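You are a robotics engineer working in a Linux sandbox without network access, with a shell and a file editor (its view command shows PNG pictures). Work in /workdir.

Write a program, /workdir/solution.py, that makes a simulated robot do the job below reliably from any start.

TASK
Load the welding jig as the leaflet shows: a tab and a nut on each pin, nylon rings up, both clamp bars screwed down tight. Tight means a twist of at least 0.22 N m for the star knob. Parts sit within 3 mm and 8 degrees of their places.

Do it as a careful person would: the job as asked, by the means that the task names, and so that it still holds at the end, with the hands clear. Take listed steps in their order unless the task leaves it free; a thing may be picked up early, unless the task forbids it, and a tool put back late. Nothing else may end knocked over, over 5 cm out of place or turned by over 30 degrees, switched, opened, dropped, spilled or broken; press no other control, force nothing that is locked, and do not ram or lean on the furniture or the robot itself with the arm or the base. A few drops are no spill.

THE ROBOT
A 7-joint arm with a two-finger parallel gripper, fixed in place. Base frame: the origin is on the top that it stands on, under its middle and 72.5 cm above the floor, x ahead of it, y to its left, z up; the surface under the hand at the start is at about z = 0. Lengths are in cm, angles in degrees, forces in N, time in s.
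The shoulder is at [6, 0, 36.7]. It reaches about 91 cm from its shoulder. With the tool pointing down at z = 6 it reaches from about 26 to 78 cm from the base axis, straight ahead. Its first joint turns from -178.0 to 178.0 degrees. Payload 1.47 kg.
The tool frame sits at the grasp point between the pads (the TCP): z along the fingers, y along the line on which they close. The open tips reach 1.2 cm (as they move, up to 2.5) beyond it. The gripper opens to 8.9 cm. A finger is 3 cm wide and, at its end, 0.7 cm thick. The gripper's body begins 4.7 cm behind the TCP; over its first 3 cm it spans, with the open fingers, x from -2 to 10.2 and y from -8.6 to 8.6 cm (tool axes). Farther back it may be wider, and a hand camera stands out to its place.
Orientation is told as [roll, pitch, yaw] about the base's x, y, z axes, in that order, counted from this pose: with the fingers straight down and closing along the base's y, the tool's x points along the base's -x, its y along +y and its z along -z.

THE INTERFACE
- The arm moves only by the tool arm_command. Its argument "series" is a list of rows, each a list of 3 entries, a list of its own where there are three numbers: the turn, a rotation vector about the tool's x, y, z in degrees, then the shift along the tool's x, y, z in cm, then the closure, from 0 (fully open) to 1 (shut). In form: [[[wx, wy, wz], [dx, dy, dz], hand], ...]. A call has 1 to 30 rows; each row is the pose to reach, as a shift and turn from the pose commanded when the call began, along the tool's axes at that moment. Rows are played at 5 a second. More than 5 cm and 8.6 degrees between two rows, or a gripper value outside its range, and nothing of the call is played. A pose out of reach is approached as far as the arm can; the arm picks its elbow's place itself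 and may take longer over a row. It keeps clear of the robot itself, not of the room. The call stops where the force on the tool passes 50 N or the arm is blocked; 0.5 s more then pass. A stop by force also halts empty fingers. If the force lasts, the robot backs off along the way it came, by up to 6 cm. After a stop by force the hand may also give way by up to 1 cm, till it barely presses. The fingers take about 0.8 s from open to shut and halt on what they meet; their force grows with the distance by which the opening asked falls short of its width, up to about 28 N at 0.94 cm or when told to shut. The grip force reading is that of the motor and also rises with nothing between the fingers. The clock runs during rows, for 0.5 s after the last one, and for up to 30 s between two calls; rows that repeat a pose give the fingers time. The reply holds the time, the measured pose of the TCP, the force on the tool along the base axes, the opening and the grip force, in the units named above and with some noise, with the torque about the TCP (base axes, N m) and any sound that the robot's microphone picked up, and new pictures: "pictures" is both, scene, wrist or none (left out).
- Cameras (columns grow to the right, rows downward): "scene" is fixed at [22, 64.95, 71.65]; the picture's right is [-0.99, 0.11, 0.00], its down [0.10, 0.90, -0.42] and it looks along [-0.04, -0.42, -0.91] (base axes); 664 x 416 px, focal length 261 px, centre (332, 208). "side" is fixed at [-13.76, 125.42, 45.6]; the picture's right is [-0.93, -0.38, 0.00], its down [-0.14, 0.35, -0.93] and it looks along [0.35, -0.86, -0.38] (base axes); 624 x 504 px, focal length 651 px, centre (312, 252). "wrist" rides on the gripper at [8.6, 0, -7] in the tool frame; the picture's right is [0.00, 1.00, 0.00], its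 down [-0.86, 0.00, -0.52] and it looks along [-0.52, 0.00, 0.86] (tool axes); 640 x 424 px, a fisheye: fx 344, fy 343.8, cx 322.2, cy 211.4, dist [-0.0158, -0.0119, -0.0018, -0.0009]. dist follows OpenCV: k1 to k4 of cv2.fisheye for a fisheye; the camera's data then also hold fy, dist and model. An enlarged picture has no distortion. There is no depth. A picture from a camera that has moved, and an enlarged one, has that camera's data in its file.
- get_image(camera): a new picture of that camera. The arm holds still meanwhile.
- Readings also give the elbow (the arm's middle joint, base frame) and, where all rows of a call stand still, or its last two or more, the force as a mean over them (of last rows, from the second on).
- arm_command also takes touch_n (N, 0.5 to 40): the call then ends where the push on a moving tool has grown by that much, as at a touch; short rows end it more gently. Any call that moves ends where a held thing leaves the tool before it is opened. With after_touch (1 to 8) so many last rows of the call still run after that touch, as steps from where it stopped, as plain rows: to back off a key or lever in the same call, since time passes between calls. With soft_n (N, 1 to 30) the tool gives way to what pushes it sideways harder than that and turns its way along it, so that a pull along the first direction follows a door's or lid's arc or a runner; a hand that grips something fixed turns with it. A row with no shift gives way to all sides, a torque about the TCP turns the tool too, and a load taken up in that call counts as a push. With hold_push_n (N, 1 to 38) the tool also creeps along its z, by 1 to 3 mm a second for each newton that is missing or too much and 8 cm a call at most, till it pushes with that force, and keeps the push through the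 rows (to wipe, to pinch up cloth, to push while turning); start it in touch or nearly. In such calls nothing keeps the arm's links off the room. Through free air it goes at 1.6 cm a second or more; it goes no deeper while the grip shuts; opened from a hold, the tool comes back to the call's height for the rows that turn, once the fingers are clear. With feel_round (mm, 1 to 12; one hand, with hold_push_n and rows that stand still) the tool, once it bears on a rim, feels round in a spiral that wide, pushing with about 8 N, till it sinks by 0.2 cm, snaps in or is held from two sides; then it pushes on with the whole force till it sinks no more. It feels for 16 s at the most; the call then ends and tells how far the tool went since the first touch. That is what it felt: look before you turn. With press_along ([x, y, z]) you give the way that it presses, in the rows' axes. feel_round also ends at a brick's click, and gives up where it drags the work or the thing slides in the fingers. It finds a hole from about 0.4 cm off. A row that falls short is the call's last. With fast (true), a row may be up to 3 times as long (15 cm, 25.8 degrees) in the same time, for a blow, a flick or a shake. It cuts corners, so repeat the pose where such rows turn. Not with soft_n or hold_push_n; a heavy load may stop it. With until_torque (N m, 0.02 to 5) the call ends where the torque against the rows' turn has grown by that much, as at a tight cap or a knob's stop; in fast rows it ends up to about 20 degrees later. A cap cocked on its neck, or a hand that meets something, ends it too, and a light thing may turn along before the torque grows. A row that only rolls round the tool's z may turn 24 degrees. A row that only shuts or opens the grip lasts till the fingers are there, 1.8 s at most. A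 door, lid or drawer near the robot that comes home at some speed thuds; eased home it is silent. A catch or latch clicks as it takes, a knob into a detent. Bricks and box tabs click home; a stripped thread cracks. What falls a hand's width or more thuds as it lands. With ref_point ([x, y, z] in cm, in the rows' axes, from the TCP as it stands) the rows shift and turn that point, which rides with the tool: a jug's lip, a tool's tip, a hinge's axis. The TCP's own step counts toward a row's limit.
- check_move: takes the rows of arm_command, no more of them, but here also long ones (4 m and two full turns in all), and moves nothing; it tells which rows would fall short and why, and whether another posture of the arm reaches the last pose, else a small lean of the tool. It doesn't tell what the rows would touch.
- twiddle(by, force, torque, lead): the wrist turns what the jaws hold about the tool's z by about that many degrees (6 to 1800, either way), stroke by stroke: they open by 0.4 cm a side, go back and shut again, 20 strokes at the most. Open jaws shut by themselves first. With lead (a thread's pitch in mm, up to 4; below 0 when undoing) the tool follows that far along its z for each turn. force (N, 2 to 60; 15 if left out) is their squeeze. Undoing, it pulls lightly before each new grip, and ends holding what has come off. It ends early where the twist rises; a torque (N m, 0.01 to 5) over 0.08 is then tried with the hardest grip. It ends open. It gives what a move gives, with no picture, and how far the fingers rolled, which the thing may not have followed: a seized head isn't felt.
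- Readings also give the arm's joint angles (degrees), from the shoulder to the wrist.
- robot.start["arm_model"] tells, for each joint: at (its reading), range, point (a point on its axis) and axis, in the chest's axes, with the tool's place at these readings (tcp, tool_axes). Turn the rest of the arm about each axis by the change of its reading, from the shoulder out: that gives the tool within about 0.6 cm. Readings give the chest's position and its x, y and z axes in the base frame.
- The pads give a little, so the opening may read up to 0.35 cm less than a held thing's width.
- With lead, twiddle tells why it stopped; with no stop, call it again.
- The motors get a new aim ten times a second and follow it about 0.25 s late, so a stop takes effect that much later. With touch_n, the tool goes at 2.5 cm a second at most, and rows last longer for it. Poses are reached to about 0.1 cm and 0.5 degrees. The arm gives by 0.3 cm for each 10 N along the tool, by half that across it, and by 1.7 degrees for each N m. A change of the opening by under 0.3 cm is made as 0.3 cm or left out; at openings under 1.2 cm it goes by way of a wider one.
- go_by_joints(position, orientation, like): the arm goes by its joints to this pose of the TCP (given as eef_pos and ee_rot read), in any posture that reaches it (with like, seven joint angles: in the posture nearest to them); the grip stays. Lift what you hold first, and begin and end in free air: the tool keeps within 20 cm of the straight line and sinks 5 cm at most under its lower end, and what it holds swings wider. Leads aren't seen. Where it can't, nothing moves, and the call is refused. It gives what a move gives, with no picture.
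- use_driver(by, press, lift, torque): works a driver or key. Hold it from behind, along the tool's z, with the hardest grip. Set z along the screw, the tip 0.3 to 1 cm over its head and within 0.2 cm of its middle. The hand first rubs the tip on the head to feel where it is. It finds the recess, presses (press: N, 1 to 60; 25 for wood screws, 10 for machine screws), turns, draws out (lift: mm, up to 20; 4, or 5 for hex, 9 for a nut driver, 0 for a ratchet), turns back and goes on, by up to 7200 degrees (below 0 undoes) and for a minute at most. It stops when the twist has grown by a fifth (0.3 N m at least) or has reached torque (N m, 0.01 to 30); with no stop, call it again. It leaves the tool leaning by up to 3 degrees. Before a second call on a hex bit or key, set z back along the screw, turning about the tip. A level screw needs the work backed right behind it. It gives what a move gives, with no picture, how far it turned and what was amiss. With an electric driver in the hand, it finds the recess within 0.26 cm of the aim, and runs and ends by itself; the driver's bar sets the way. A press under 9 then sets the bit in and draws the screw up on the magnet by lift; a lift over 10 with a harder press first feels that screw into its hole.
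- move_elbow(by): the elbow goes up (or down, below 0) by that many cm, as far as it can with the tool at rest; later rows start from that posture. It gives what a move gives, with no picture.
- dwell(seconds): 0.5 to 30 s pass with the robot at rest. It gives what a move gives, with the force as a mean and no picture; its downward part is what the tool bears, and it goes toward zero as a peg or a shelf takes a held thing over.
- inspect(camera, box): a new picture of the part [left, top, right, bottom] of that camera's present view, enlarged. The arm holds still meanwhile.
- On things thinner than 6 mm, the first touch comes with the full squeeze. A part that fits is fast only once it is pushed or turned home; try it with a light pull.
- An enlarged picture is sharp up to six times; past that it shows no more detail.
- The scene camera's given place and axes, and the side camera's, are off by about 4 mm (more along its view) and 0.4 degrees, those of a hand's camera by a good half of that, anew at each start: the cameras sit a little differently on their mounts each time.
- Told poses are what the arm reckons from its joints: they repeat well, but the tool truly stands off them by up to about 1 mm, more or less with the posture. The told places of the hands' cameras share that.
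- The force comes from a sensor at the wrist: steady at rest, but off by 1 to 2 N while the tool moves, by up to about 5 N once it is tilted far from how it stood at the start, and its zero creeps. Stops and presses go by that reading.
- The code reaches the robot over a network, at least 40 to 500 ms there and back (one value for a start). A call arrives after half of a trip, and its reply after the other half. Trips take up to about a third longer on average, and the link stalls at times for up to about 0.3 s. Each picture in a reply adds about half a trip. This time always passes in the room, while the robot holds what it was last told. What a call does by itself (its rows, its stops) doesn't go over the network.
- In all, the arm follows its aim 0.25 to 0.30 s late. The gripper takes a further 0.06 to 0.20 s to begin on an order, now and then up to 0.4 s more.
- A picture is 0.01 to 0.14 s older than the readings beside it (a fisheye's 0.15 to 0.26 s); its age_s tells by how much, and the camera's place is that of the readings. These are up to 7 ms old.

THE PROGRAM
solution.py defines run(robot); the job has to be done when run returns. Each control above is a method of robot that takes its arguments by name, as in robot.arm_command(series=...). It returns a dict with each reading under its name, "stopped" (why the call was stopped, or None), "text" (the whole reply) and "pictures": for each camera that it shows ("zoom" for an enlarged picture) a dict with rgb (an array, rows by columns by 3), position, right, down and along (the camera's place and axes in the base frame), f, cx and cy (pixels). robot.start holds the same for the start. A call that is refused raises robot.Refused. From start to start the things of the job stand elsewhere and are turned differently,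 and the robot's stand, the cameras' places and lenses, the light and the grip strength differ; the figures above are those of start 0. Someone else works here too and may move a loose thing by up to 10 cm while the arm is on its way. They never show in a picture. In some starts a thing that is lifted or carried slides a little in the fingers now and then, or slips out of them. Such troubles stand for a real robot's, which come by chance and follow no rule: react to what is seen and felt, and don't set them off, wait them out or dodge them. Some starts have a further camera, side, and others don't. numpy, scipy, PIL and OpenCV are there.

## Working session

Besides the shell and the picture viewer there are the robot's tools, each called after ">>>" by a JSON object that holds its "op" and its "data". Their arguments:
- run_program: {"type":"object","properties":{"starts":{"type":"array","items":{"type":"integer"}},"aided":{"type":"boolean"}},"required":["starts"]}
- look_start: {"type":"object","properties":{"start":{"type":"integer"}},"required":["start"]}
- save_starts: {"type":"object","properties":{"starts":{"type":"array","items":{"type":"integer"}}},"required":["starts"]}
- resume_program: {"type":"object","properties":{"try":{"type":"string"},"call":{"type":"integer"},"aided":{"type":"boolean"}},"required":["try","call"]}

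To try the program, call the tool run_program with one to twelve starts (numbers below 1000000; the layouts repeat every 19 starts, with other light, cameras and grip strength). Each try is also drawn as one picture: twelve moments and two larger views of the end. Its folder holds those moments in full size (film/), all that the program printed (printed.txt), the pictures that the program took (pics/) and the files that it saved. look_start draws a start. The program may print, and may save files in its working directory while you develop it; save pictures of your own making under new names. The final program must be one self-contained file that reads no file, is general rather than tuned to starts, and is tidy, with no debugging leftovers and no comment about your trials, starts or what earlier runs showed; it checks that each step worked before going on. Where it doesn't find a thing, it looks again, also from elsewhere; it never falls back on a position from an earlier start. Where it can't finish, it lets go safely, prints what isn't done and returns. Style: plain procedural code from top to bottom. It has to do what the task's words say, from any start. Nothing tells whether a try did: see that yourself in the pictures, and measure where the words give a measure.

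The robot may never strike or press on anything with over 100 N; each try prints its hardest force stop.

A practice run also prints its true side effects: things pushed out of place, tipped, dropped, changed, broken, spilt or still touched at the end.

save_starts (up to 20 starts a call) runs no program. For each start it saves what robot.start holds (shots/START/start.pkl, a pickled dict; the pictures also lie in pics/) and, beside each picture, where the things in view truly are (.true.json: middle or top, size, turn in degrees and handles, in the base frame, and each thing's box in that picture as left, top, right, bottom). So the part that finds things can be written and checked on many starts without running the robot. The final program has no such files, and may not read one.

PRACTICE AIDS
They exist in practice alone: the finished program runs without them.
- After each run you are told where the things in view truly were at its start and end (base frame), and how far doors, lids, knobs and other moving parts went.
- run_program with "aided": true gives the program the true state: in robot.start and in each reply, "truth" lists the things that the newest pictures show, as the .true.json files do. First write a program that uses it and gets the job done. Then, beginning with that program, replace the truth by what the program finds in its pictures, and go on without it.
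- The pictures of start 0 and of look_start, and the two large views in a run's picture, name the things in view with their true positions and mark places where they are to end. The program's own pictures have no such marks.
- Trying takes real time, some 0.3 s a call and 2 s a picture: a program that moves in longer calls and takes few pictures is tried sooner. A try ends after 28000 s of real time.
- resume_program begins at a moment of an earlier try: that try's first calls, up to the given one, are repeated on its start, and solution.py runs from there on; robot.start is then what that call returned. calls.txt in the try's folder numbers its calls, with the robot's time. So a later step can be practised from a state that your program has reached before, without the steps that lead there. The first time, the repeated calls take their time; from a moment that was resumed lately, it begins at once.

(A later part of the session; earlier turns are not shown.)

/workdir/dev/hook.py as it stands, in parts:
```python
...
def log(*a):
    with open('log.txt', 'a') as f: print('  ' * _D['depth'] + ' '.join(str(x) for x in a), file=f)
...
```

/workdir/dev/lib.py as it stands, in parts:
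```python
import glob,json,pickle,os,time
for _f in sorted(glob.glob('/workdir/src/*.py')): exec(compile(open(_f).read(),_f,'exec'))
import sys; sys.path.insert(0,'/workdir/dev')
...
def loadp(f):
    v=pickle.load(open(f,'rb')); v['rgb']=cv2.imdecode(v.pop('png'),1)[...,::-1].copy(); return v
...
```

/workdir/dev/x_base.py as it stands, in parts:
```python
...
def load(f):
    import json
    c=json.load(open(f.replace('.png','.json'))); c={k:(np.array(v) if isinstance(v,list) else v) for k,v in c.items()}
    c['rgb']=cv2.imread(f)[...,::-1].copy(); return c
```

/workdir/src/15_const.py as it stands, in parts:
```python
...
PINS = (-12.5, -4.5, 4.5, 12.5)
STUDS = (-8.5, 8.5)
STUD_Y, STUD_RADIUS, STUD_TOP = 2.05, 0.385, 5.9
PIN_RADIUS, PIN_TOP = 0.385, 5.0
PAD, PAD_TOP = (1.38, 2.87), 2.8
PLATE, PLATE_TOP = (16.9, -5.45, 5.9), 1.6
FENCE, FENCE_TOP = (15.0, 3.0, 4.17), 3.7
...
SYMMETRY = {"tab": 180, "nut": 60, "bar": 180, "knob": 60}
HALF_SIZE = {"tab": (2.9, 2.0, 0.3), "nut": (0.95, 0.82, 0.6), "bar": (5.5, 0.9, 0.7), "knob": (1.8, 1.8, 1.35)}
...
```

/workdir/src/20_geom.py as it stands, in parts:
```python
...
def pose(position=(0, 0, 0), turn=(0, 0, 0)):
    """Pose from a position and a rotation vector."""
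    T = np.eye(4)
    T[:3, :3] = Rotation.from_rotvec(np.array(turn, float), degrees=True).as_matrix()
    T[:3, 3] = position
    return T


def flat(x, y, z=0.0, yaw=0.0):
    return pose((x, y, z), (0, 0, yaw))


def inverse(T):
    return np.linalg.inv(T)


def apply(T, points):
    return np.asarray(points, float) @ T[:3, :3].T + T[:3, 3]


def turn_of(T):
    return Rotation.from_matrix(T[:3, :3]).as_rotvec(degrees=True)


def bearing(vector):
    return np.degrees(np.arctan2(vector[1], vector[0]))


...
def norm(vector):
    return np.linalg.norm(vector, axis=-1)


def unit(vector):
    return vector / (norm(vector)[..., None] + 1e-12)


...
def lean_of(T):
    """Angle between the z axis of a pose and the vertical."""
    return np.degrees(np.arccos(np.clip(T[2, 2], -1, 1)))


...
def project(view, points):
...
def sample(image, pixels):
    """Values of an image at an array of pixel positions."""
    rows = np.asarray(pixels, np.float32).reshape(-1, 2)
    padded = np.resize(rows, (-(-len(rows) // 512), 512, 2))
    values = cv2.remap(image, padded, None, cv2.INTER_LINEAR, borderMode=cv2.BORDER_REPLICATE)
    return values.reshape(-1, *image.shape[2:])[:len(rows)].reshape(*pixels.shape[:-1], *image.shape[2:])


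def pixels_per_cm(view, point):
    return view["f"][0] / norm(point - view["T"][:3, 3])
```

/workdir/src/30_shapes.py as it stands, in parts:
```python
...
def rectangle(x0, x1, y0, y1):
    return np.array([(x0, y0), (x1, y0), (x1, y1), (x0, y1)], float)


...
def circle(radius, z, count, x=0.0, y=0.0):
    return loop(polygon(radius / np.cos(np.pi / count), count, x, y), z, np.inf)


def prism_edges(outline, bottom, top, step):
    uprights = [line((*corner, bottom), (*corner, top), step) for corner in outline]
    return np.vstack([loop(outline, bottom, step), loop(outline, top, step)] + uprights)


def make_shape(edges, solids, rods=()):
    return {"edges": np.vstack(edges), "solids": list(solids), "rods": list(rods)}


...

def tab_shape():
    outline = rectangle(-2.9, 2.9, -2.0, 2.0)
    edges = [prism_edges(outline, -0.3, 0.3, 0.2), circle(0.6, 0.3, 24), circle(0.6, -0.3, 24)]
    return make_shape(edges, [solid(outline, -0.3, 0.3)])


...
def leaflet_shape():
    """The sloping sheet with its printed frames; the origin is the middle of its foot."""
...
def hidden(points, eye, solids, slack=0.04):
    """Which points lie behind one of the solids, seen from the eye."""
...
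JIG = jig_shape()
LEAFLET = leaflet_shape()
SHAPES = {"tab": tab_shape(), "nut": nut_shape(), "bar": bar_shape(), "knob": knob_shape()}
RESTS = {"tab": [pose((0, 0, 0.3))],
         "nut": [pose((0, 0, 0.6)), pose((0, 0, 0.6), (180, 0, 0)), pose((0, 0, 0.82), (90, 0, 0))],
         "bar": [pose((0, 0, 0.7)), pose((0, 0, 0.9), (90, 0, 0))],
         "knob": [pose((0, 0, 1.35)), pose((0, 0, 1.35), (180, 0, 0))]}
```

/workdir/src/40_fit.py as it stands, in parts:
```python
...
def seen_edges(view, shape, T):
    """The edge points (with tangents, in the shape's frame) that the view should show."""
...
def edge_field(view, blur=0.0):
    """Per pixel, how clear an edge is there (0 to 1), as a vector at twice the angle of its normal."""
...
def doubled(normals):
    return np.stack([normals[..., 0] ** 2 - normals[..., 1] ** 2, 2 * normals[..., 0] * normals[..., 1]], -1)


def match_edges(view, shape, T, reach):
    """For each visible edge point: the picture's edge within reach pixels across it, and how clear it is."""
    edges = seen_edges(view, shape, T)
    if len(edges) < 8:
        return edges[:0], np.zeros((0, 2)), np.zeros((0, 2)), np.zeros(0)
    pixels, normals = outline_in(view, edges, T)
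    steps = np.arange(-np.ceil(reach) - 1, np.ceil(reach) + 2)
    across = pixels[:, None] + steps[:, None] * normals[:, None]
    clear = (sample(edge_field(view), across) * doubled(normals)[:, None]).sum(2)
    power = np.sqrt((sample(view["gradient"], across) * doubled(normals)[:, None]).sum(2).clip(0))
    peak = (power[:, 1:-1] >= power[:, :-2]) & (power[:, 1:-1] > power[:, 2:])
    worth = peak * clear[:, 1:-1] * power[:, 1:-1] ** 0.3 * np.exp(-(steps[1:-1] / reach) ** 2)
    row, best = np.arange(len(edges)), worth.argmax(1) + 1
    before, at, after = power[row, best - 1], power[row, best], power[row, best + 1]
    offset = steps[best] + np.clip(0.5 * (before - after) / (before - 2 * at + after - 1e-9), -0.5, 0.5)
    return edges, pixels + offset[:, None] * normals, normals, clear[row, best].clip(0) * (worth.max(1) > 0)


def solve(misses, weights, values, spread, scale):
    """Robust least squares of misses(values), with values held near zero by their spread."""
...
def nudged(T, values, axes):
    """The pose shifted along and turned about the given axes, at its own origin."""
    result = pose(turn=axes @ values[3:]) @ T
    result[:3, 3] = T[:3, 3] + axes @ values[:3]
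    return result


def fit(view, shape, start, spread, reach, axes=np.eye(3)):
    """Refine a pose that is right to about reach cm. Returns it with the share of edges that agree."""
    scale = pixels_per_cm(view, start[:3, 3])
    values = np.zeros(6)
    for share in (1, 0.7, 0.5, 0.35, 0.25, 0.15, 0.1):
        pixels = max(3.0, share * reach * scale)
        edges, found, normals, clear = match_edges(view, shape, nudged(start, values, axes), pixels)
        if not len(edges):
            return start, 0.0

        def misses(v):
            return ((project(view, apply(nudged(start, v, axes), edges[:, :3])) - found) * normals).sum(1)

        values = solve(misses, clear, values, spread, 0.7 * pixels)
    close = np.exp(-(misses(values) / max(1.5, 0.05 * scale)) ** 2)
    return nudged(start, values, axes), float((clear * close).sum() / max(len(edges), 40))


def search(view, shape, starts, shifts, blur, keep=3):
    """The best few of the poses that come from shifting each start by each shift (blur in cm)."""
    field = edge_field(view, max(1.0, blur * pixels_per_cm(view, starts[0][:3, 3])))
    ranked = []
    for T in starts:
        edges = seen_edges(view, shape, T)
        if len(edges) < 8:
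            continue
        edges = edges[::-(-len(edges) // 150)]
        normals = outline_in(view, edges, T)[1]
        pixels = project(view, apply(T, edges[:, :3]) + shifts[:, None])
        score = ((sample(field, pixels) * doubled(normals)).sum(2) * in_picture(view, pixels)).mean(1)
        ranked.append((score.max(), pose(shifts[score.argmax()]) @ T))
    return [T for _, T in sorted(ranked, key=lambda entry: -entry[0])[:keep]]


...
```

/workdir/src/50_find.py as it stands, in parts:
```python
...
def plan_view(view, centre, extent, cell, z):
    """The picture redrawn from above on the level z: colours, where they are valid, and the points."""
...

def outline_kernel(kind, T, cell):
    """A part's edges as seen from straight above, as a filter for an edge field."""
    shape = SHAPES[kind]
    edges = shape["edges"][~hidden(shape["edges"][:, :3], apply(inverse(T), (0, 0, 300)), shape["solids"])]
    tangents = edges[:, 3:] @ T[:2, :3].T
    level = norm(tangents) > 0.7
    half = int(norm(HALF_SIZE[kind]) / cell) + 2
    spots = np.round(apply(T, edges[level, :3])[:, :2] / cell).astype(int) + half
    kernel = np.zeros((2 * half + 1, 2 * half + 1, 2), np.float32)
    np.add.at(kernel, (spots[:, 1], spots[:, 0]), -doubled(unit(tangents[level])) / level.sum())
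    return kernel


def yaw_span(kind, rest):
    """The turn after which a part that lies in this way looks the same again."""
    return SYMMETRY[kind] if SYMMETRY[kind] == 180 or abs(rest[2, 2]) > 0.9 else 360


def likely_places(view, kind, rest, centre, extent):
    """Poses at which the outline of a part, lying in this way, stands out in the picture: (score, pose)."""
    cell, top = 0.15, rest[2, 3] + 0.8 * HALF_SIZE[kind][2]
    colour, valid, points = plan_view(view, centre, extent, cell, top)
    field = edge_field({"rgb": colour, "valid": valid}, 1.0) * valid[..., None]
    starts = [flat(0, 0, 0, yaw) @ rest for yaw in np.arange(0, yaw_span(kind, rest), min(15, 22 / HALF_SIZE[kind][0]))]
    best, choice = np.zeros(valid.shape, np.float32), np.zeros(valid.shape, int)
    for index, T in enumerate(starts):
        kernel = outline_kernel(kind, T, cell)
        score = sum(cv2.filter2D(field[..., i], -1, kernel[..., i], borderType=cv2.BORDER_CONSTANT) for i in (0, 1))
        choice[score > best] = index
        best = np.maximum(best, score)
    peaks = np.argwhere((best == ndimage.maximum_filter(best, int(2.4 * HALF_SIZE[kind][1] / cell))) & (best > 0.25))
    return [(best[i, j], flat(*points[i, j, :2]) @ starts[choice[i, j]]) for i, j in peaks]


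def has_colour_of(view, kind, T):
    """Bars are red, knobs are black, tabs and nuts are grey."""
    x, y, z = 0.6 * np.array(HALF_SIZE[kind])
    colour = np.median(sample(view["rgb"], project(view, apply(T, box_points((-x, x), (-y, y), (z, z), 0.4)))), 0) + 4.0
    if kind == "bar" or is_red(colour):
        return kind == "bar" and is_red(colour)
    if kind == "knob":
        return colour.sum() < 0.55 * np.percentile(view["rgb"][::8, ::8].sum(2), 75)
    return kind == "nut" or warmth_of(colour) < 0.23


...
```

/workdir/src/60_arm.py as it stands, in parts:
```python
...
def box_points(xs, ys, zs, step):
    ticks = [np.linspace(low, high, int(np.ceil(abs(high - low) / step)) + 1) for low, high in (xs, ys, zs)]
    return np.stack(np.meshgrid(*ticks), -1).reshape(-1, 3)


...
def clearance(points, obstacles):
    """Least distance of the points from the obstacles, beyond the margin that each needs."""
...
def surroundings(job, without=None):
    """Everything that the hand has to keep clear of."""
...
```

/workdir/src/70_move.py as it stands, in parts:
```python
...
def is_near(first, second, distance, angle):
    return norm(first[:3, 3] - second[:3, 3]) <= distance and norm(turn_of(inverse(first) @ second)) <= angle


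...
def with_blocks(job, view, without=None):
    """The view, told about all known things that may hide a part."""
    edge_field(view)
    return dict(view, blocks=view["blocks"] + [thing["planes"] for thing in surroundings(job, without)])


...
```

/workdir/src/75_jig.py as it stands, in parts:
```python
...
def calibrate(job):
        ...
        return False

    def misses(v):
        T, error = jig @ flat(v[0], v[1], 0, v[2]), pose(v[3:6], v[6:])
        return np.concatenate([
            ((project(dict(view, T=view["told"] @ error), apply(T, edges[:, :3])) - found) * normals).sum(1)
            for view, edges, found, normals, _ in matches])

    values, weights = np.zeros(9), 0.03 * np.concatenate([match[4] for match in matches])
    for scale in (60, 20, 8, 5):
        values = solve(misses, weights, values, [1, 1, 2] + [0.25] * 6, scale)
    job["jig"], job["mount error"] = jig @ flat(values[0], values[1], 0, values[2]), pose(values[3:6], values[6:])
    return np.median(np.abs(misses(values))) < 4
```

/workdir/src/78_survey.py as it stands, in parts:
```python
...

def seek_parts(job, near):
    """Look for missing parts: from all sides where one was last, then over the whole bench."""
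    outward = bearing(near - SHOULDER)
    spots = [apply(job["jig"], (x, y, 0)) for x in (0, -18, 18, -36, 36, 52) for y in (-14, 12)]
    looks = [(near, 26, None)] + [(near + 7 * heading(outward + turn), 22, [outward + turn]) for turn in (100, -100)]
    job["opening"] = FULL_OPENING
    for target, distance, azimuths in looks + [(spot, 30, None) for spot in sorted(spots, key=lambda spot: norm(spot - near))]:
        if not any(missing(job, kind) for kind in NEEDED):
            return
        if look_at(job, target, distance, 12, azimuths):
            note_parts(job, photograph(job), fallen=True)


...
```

View /workdir/tmp/a.png

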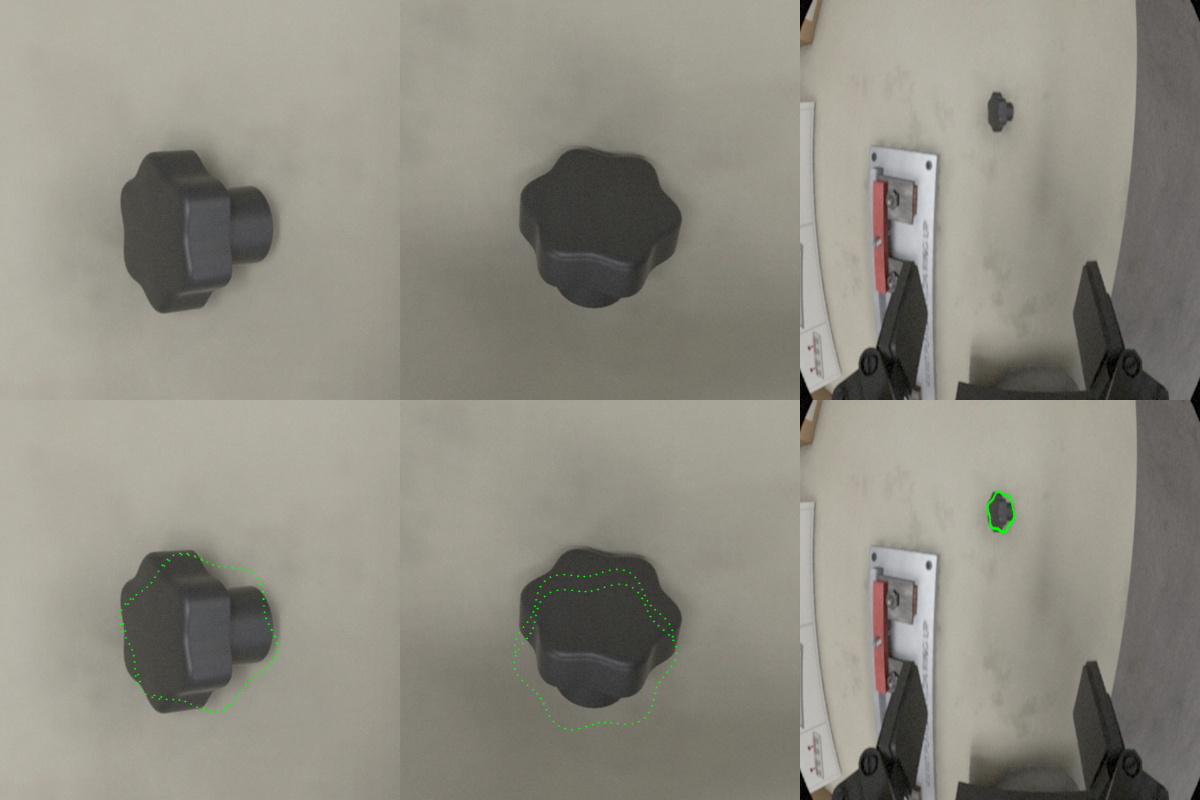

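```bash
cd /workdir && python3 - <<'E'
def sub(f,a,b,n=1):
    s=open(f).read(); assert s.count(a)>=1,(f,a); open(f,'w').write(s.replace(a,b) if n==0 else s.replace(a,b,n))
def cut(f,a,b,new):
    s=open(f).read(); i=s.index(a); j=s.index(b,i) if b else len(s); open(f,'w').write(s[:i]+new+s[j:])
cut('src/40_fit.py','def fit(','def search(','''def edge_misses(matches, T):
    """By how many pixels each matched edge point of a shape at this pose misses its edge in the picture."""
    return np.concatenate([((project(view, apply(T, edges[:, :3])) - found) * normals).sum(1)
                           for view, edges, found, normals, _ in matches])


def fit(views, shape, start, spread, reach, axes=np.eye(3)):
    """Refine a pose that is right to about reach cm. Returns it with the share of edges that agree."""
    scale = np.mean([pixels_per_cm(view, start[:3, 3]) for view in views])
    values = np.zeros(6)
    for share in (1, 0.7, 0.5, 0.35, 0.25, 0.15, 0.1):
        pixels = max(3.0, share * reach * scale)
        matches = [(view, *match_edges(view, shape, nudged(start, values, axes), pixels)) for view in views]
        clear = np.concatenate([match[4] for match in matches])
        if not len(clear):
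            return start, 0.0
        values = solve(lambda v: edge_misses(matches, nudged(start, v, axes)), clear, values, spread, 0.7 * pixels)
    T = nudged(start, values, axes)
    close = np.exp(-(edge_misses(matches, T) / max(1.5, 0.05 * scale)) ** 2)
    return T, float((clear * close).sum() / max(len(clear), 40 * len(views)))


''')
sub('src/40_fit.py','return edges[:0], np.zeros((0, 2))','return edges[:0], np.zeros((0, 2))')
import glob,re
for f in glob.glob('src/*.py'):
    s=open(f).read(); t=re.sub(r'\bfit\((view|known), ',r'fit([\1], ',s)
    if t!=s: open(f,'w').write(t)
cut('src/75_jig.py','    def misses(v):','    values, weights','''    def misses(v):
        error = pose(v[3:6], v[6:])
        return edge_misses([(dict(view, T=view["told"] @ error), *rest) for view, *rest in matches], jig @ flat(v[0], v[1], 0, v[2]))

''')
sub('src/30_shapes.py','def tab_shape():','''def jig_outline():
    """All edges of the jig, closely spaced, also those that are too faint to fit."""
    boxes = [(rectangle(-PLATE[0], PLATE[0], PLATE[1], PLATE[2]), 0, PLATE_TOP),
             (rectangle(-FENCE[0], FENCE[0], FENCE[1], FENCE[2]), PLATE_TOP, FENCE_TOP)]
    boxes += [(rectangle(x - PAD[0], x + PAD[0], -PAD[1], PAD[1]), PLATE_TOP, PAD_TOP) for x in PINS]
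    tips = [circle(PIN_RADIUS, PIN_TOP - 0.2, 16, x) for x in PINS] + [circle(STUD_RADIUS, STUD_TOP, 16, x, STUD_Y) for x in STUDS]
    return make_shape([JIG["edges"]] + tips + [prism_edges(*box, 0.1) for box in boxes], JIG["solids"], JIG["rods"])


def tab_shape():''')
sub('src/30_shapes.py','LEAFLET = leaflet_shape()','JIG_OUTLINE = jig_outline()\nLEAFLET = leaflet_shape()')
sub('src/30_shapes.py','"knob": [pose((0, 0, 1.35)), pose((0, 0, 1.35), (180, 0, 0))]}','"knob": [pose((0, 0, 1.35)), pose((0, 0, 1.35), (180, 0, 0)), pose((0, 0, 1.43), (60, 0, 0))]}')
sub('src/50_find.py','def has_colour_of(','''def attitudes(kind, any_lean):
    """Turns in which a part may lie: on a level surface, or also leaning on something."""
    if not any_lean:
        leans = [pose(turn=turn_of(rest)) for rest in RESTS[kind]]
    elif SYMMETRY[kind] == 60:
        leans = [pose(turn=(lean, 0, 0)) @ flat(0, 0, 0, spin) for lean in range(0, 181, 20) for spin in (0, 20, 40)]
    else:
        pitches, rolls = LEANS[kind]
        leans = [pose(turn=(0, pitch, 0)) @ pose(turn=(roll, 0, 0)) for pitch in pitches for roll in rolls]
    step = min(20, 24 / HALF_SIZE[kind][0])
    return [flat(0, 0, 0, yaw) @ lean for lean in leans for yaw in np.arange(0, yaw_span(kind, lean), step)]


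def likely_poses(views, kind, centre, extent, any_lean):
    """The poses near the centre at which a part's edges stand out in all the views together, the best first."""
    shape, level, fine = SHAPES[kind], 2.5, 0.05
    cell = 0.15 if kind == "nut" else 0.25
    span = extent + 6
    places = box_points(centre[0] + np.array([-extent, extent]), centre[1] + np.array([-extent, extent]), (0, 0), cell)
    places = (places + np.arange(0.3, 7.5, 2 * cell)[:, None, None] * (0, 0, 1)).reshape(-1, 3)

    def on_level(view, points):
        eye = view["T"][:3, 3]
        return (eye[:2] + (points - eye)[:, :2] * (eye[2] - level) / (eye[2] - points[:, 2:]) - centre[:2] + span) / cell

    fields, spots = [], []
    for view in views:
        colour, valid, points = plan_view(view, centre, span, fine, level)
        field = edge_field({"rgb": colour, "valid": valid}) * (valid * sample(view["novelty"], project(view, points)))[..., None]
        every = round(cell / fine)
        fields.append(cv2.GaussianBlur(field.astype(np.float32), (0, 0), 0.7 * every)[::every, ::every])
        spots.append(np.resize(on_level(view, places), (-(-len(places) // 512), 512, 2)).astype(np.float32))
    ranked = []
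    for turn in attitudes(kind, any_lean):
        T, score = pose((*centre[:2], level)) @ turn, 0
        for view, field, where in zip(views, fields, spots):
            edges = shape["edges"][~hidden(shape["edges"][:, :3], apply(inverse(T), view["T"][:3, 3]), shape["solids"])]
            at = on_level(view, apply(T, edges[:, :3]))
            along = unit(on_level(view, apply(T, edges[:, :3] + 0.01 * edges[:, 3:])) - at)
            score = score + cv2.remap(response(field, at - span / cell, along), where, None, cv2.INTER_LINEAR)
        score = score.ravel()[:len(places)]
        ranked.append((score.max(), pose(places[score.argmax()]) @ turn))
    chosen = []
    for _, T in sorted(ranked, key=lambda entry: -entry[0])[:200]:
        if len(chosen) < 16 and sum(is_near(T, other, 1, 180) for other in chosen) < 8:
            chosen.append(T)
    return chosen


def has_colour_of(''')
cut('src/50_find.py','def outline_kernel','def yaw_span','''def response(field, offsets, tangents):
    """How well edge points at these pixel offsets, with these tangents, agree with an edge field at each pixel."""
    spots = np.round(offsets).astype(int)
    half = np.abs(spots).max()
    kernel = np.zeros((2 * half + 1, 2 * half + 1, 2), np.float32)
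    np.add.at(kernel, (spots[:, 1] + half, spots[:, 0] + half), -doubled(tangents) / len(spots))
    return sum(cv2.filter2D(field[..., i], -1, kernel[..., i], borderType=cv2.BORDER_CONSTANT) for i in (0, 1))


''')
sub('src/50_find.py','''        kernel = outline_kernel(kind, T, cell)
        score = sum(cv2.filter2D(field[..., i], -1, kernel[..., i], borderType=cv2.BORDER_CONSTANT) for i in (0, 1))
''','''        edges = shape["edges"][~hidden(shape["edges"][:, :3], apply(inverse(T), (0, 0, 300)), shape["solids"])]
        edges = edges[norm(edges[:, 3:] @ T[:2, :3].T) > 0.7]
        score = response(field, apply(T, edges[:, :3])[:, :2] / cell, unit(edges[:, 3:] @ T[:2, :3].T))
''')
sub('src/50_find.py','    cell, top = 0.15, rest','    shape, cell, top = SHAPES[kind], 0.15, rest')
sub('src/15_const.py','TILTS =','''LEANS = {"tab": ((0, 15, -15, 30, -30, 50, -50), (0, 15, -15, 30, -30, 50, -50, 70, -70, 90)),
         "bar": ((0, 8, -8, 16, -16, 25, -25), (0, 30, 60, 90, 120, 150))}
TILTS =''')
sub('src/78_survey.py','def seek_parts(','''def fade_known(job, view):
    """The view with the edges of the jig and of the known parts faded, so that what is new stands out."""
    view = with_blocks(job, view)
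    known = np.zeros(view["rgb"].shape[:2], np.float32)
    for shape, T in [(JIG_OUTLINE, job["jig"])] + [(SHAPES[part["kind"]], part["T"]) for part in job["parts"]]:
        radius = round(0.13 * pixels_per_cm(view, T[:3, 3]))
        for pixel in project(view, apply(T, seen_edges(view, shape, T)[:, :3])):
            cv2.circle(known, np.round(pixel).astype(int).tolist(), radius, 1, -1)
    novelty = 1 - 0.7 * known
    return dict(view, novelty=novelty, field=view["field"] * novelty[..., None])


def is_supported(job, kind, T):
    """True if a part at this pose would touch something without being deep inside it."""
    points = apply(T, SHAPES[kind]["edges"][:, :3])
    things = [dict(thing, margin=0) for thing in surroundings(job)]
    return -0.4 < clearance(points, things) < 0.9


def locate(job, kind, views, centre, extent):
    """The pose of a part that lies in any way near the centre, and the quality of its fit to the views."""
    best = (None, 0.0)
    for any_lean in (False, True):
        for start in likely_poses(views, kind, centre, extent, any_lean):
            T, quality = fit(views, SHAPES[kind], start, [0.5, 0.5, 0.5, 12, 12, 12], 0.5)
            if quality > best[1] and is_supported(job, kind, T) and sum(has_colour_of(view, kind, T) for view in views) > len(views) / 2:
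                best = (T, quality)
        if best[1] > 0.6:
            break
    return best


def seek_parts(''')
E
cat > tmp/t11.py <<'E'
exec(open('dev/lib.py').read())
def trial(run,ns,kind,centre,extent=10,drop=None):
    job=pickle.load(open(f'runs/{run}/job.pkl','rb')); job['held']=None
    job['parts']=[p for p in job['parts'] if p['seated'] or p['kind']!=kind]
    V=[fade_known(job,loadp(f'runs/{run}/v{n:03d}.pkl')) for n in ns]
    t=time.time(); T,q=locate(job,kind,V,np.array([*centre,0.]),extent)
    print(run,kind,None if T is None else (T[:3,3],round(bearing(T[:3,0])),round(lean_of(T))),'%.2f %.0fs'%(q,time.time()-t),flush=True)
    return V,T
def fish(run,a,b):
    return [n for n in range(a,b) if os.path.exists(f'runs/{run}/v{n:03d}.pkl') and loadp(f'runs/{run}/v{n:03d}.pkl')['dist'] is not None][:3]
if __name__=='__main__':
    print(fish('013_start8',62,75))
    trial('013_start8',fish('013_start8',62,75),'knob',(10.1,-37))
    import re
    L=open('runs/013_start10/log.txt').read().split('\n')
    n=int(re.search(r'view(\d+)',[l for l in L[266:] if '* view' in l][0]).group(1)); print(fish('013_start10',n,n+15))
    trial('013_start10',fish('013_start10',n,n+15),'tab',(24.5,18.4))
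    trial('013_start10',fish('013_start10',n,n+15),'nut',(24.5,18.4))
    trial('013_start10',fish('013_start10',n,n+15),'tab',(24.5,5))
E
timeout 500 python3 tmp/t11.py
```

```text
[62, 65, 68]
013_start8 knob (array([ 10.62, -37.79,   1.37]), 99, 62) 0.62 2s
[32, 34, 38]
013_start10 tab (array([21.39, 22.27,  2.04]), 174, 3) 0.59 13s
013_start10 nut (array([33.77, 17.08,  0.61]), 21, 6) 0.45 7s
013_start10 tab (array([13.93,  0.14,  3.22]), 93, 105) 0.31 13s
```

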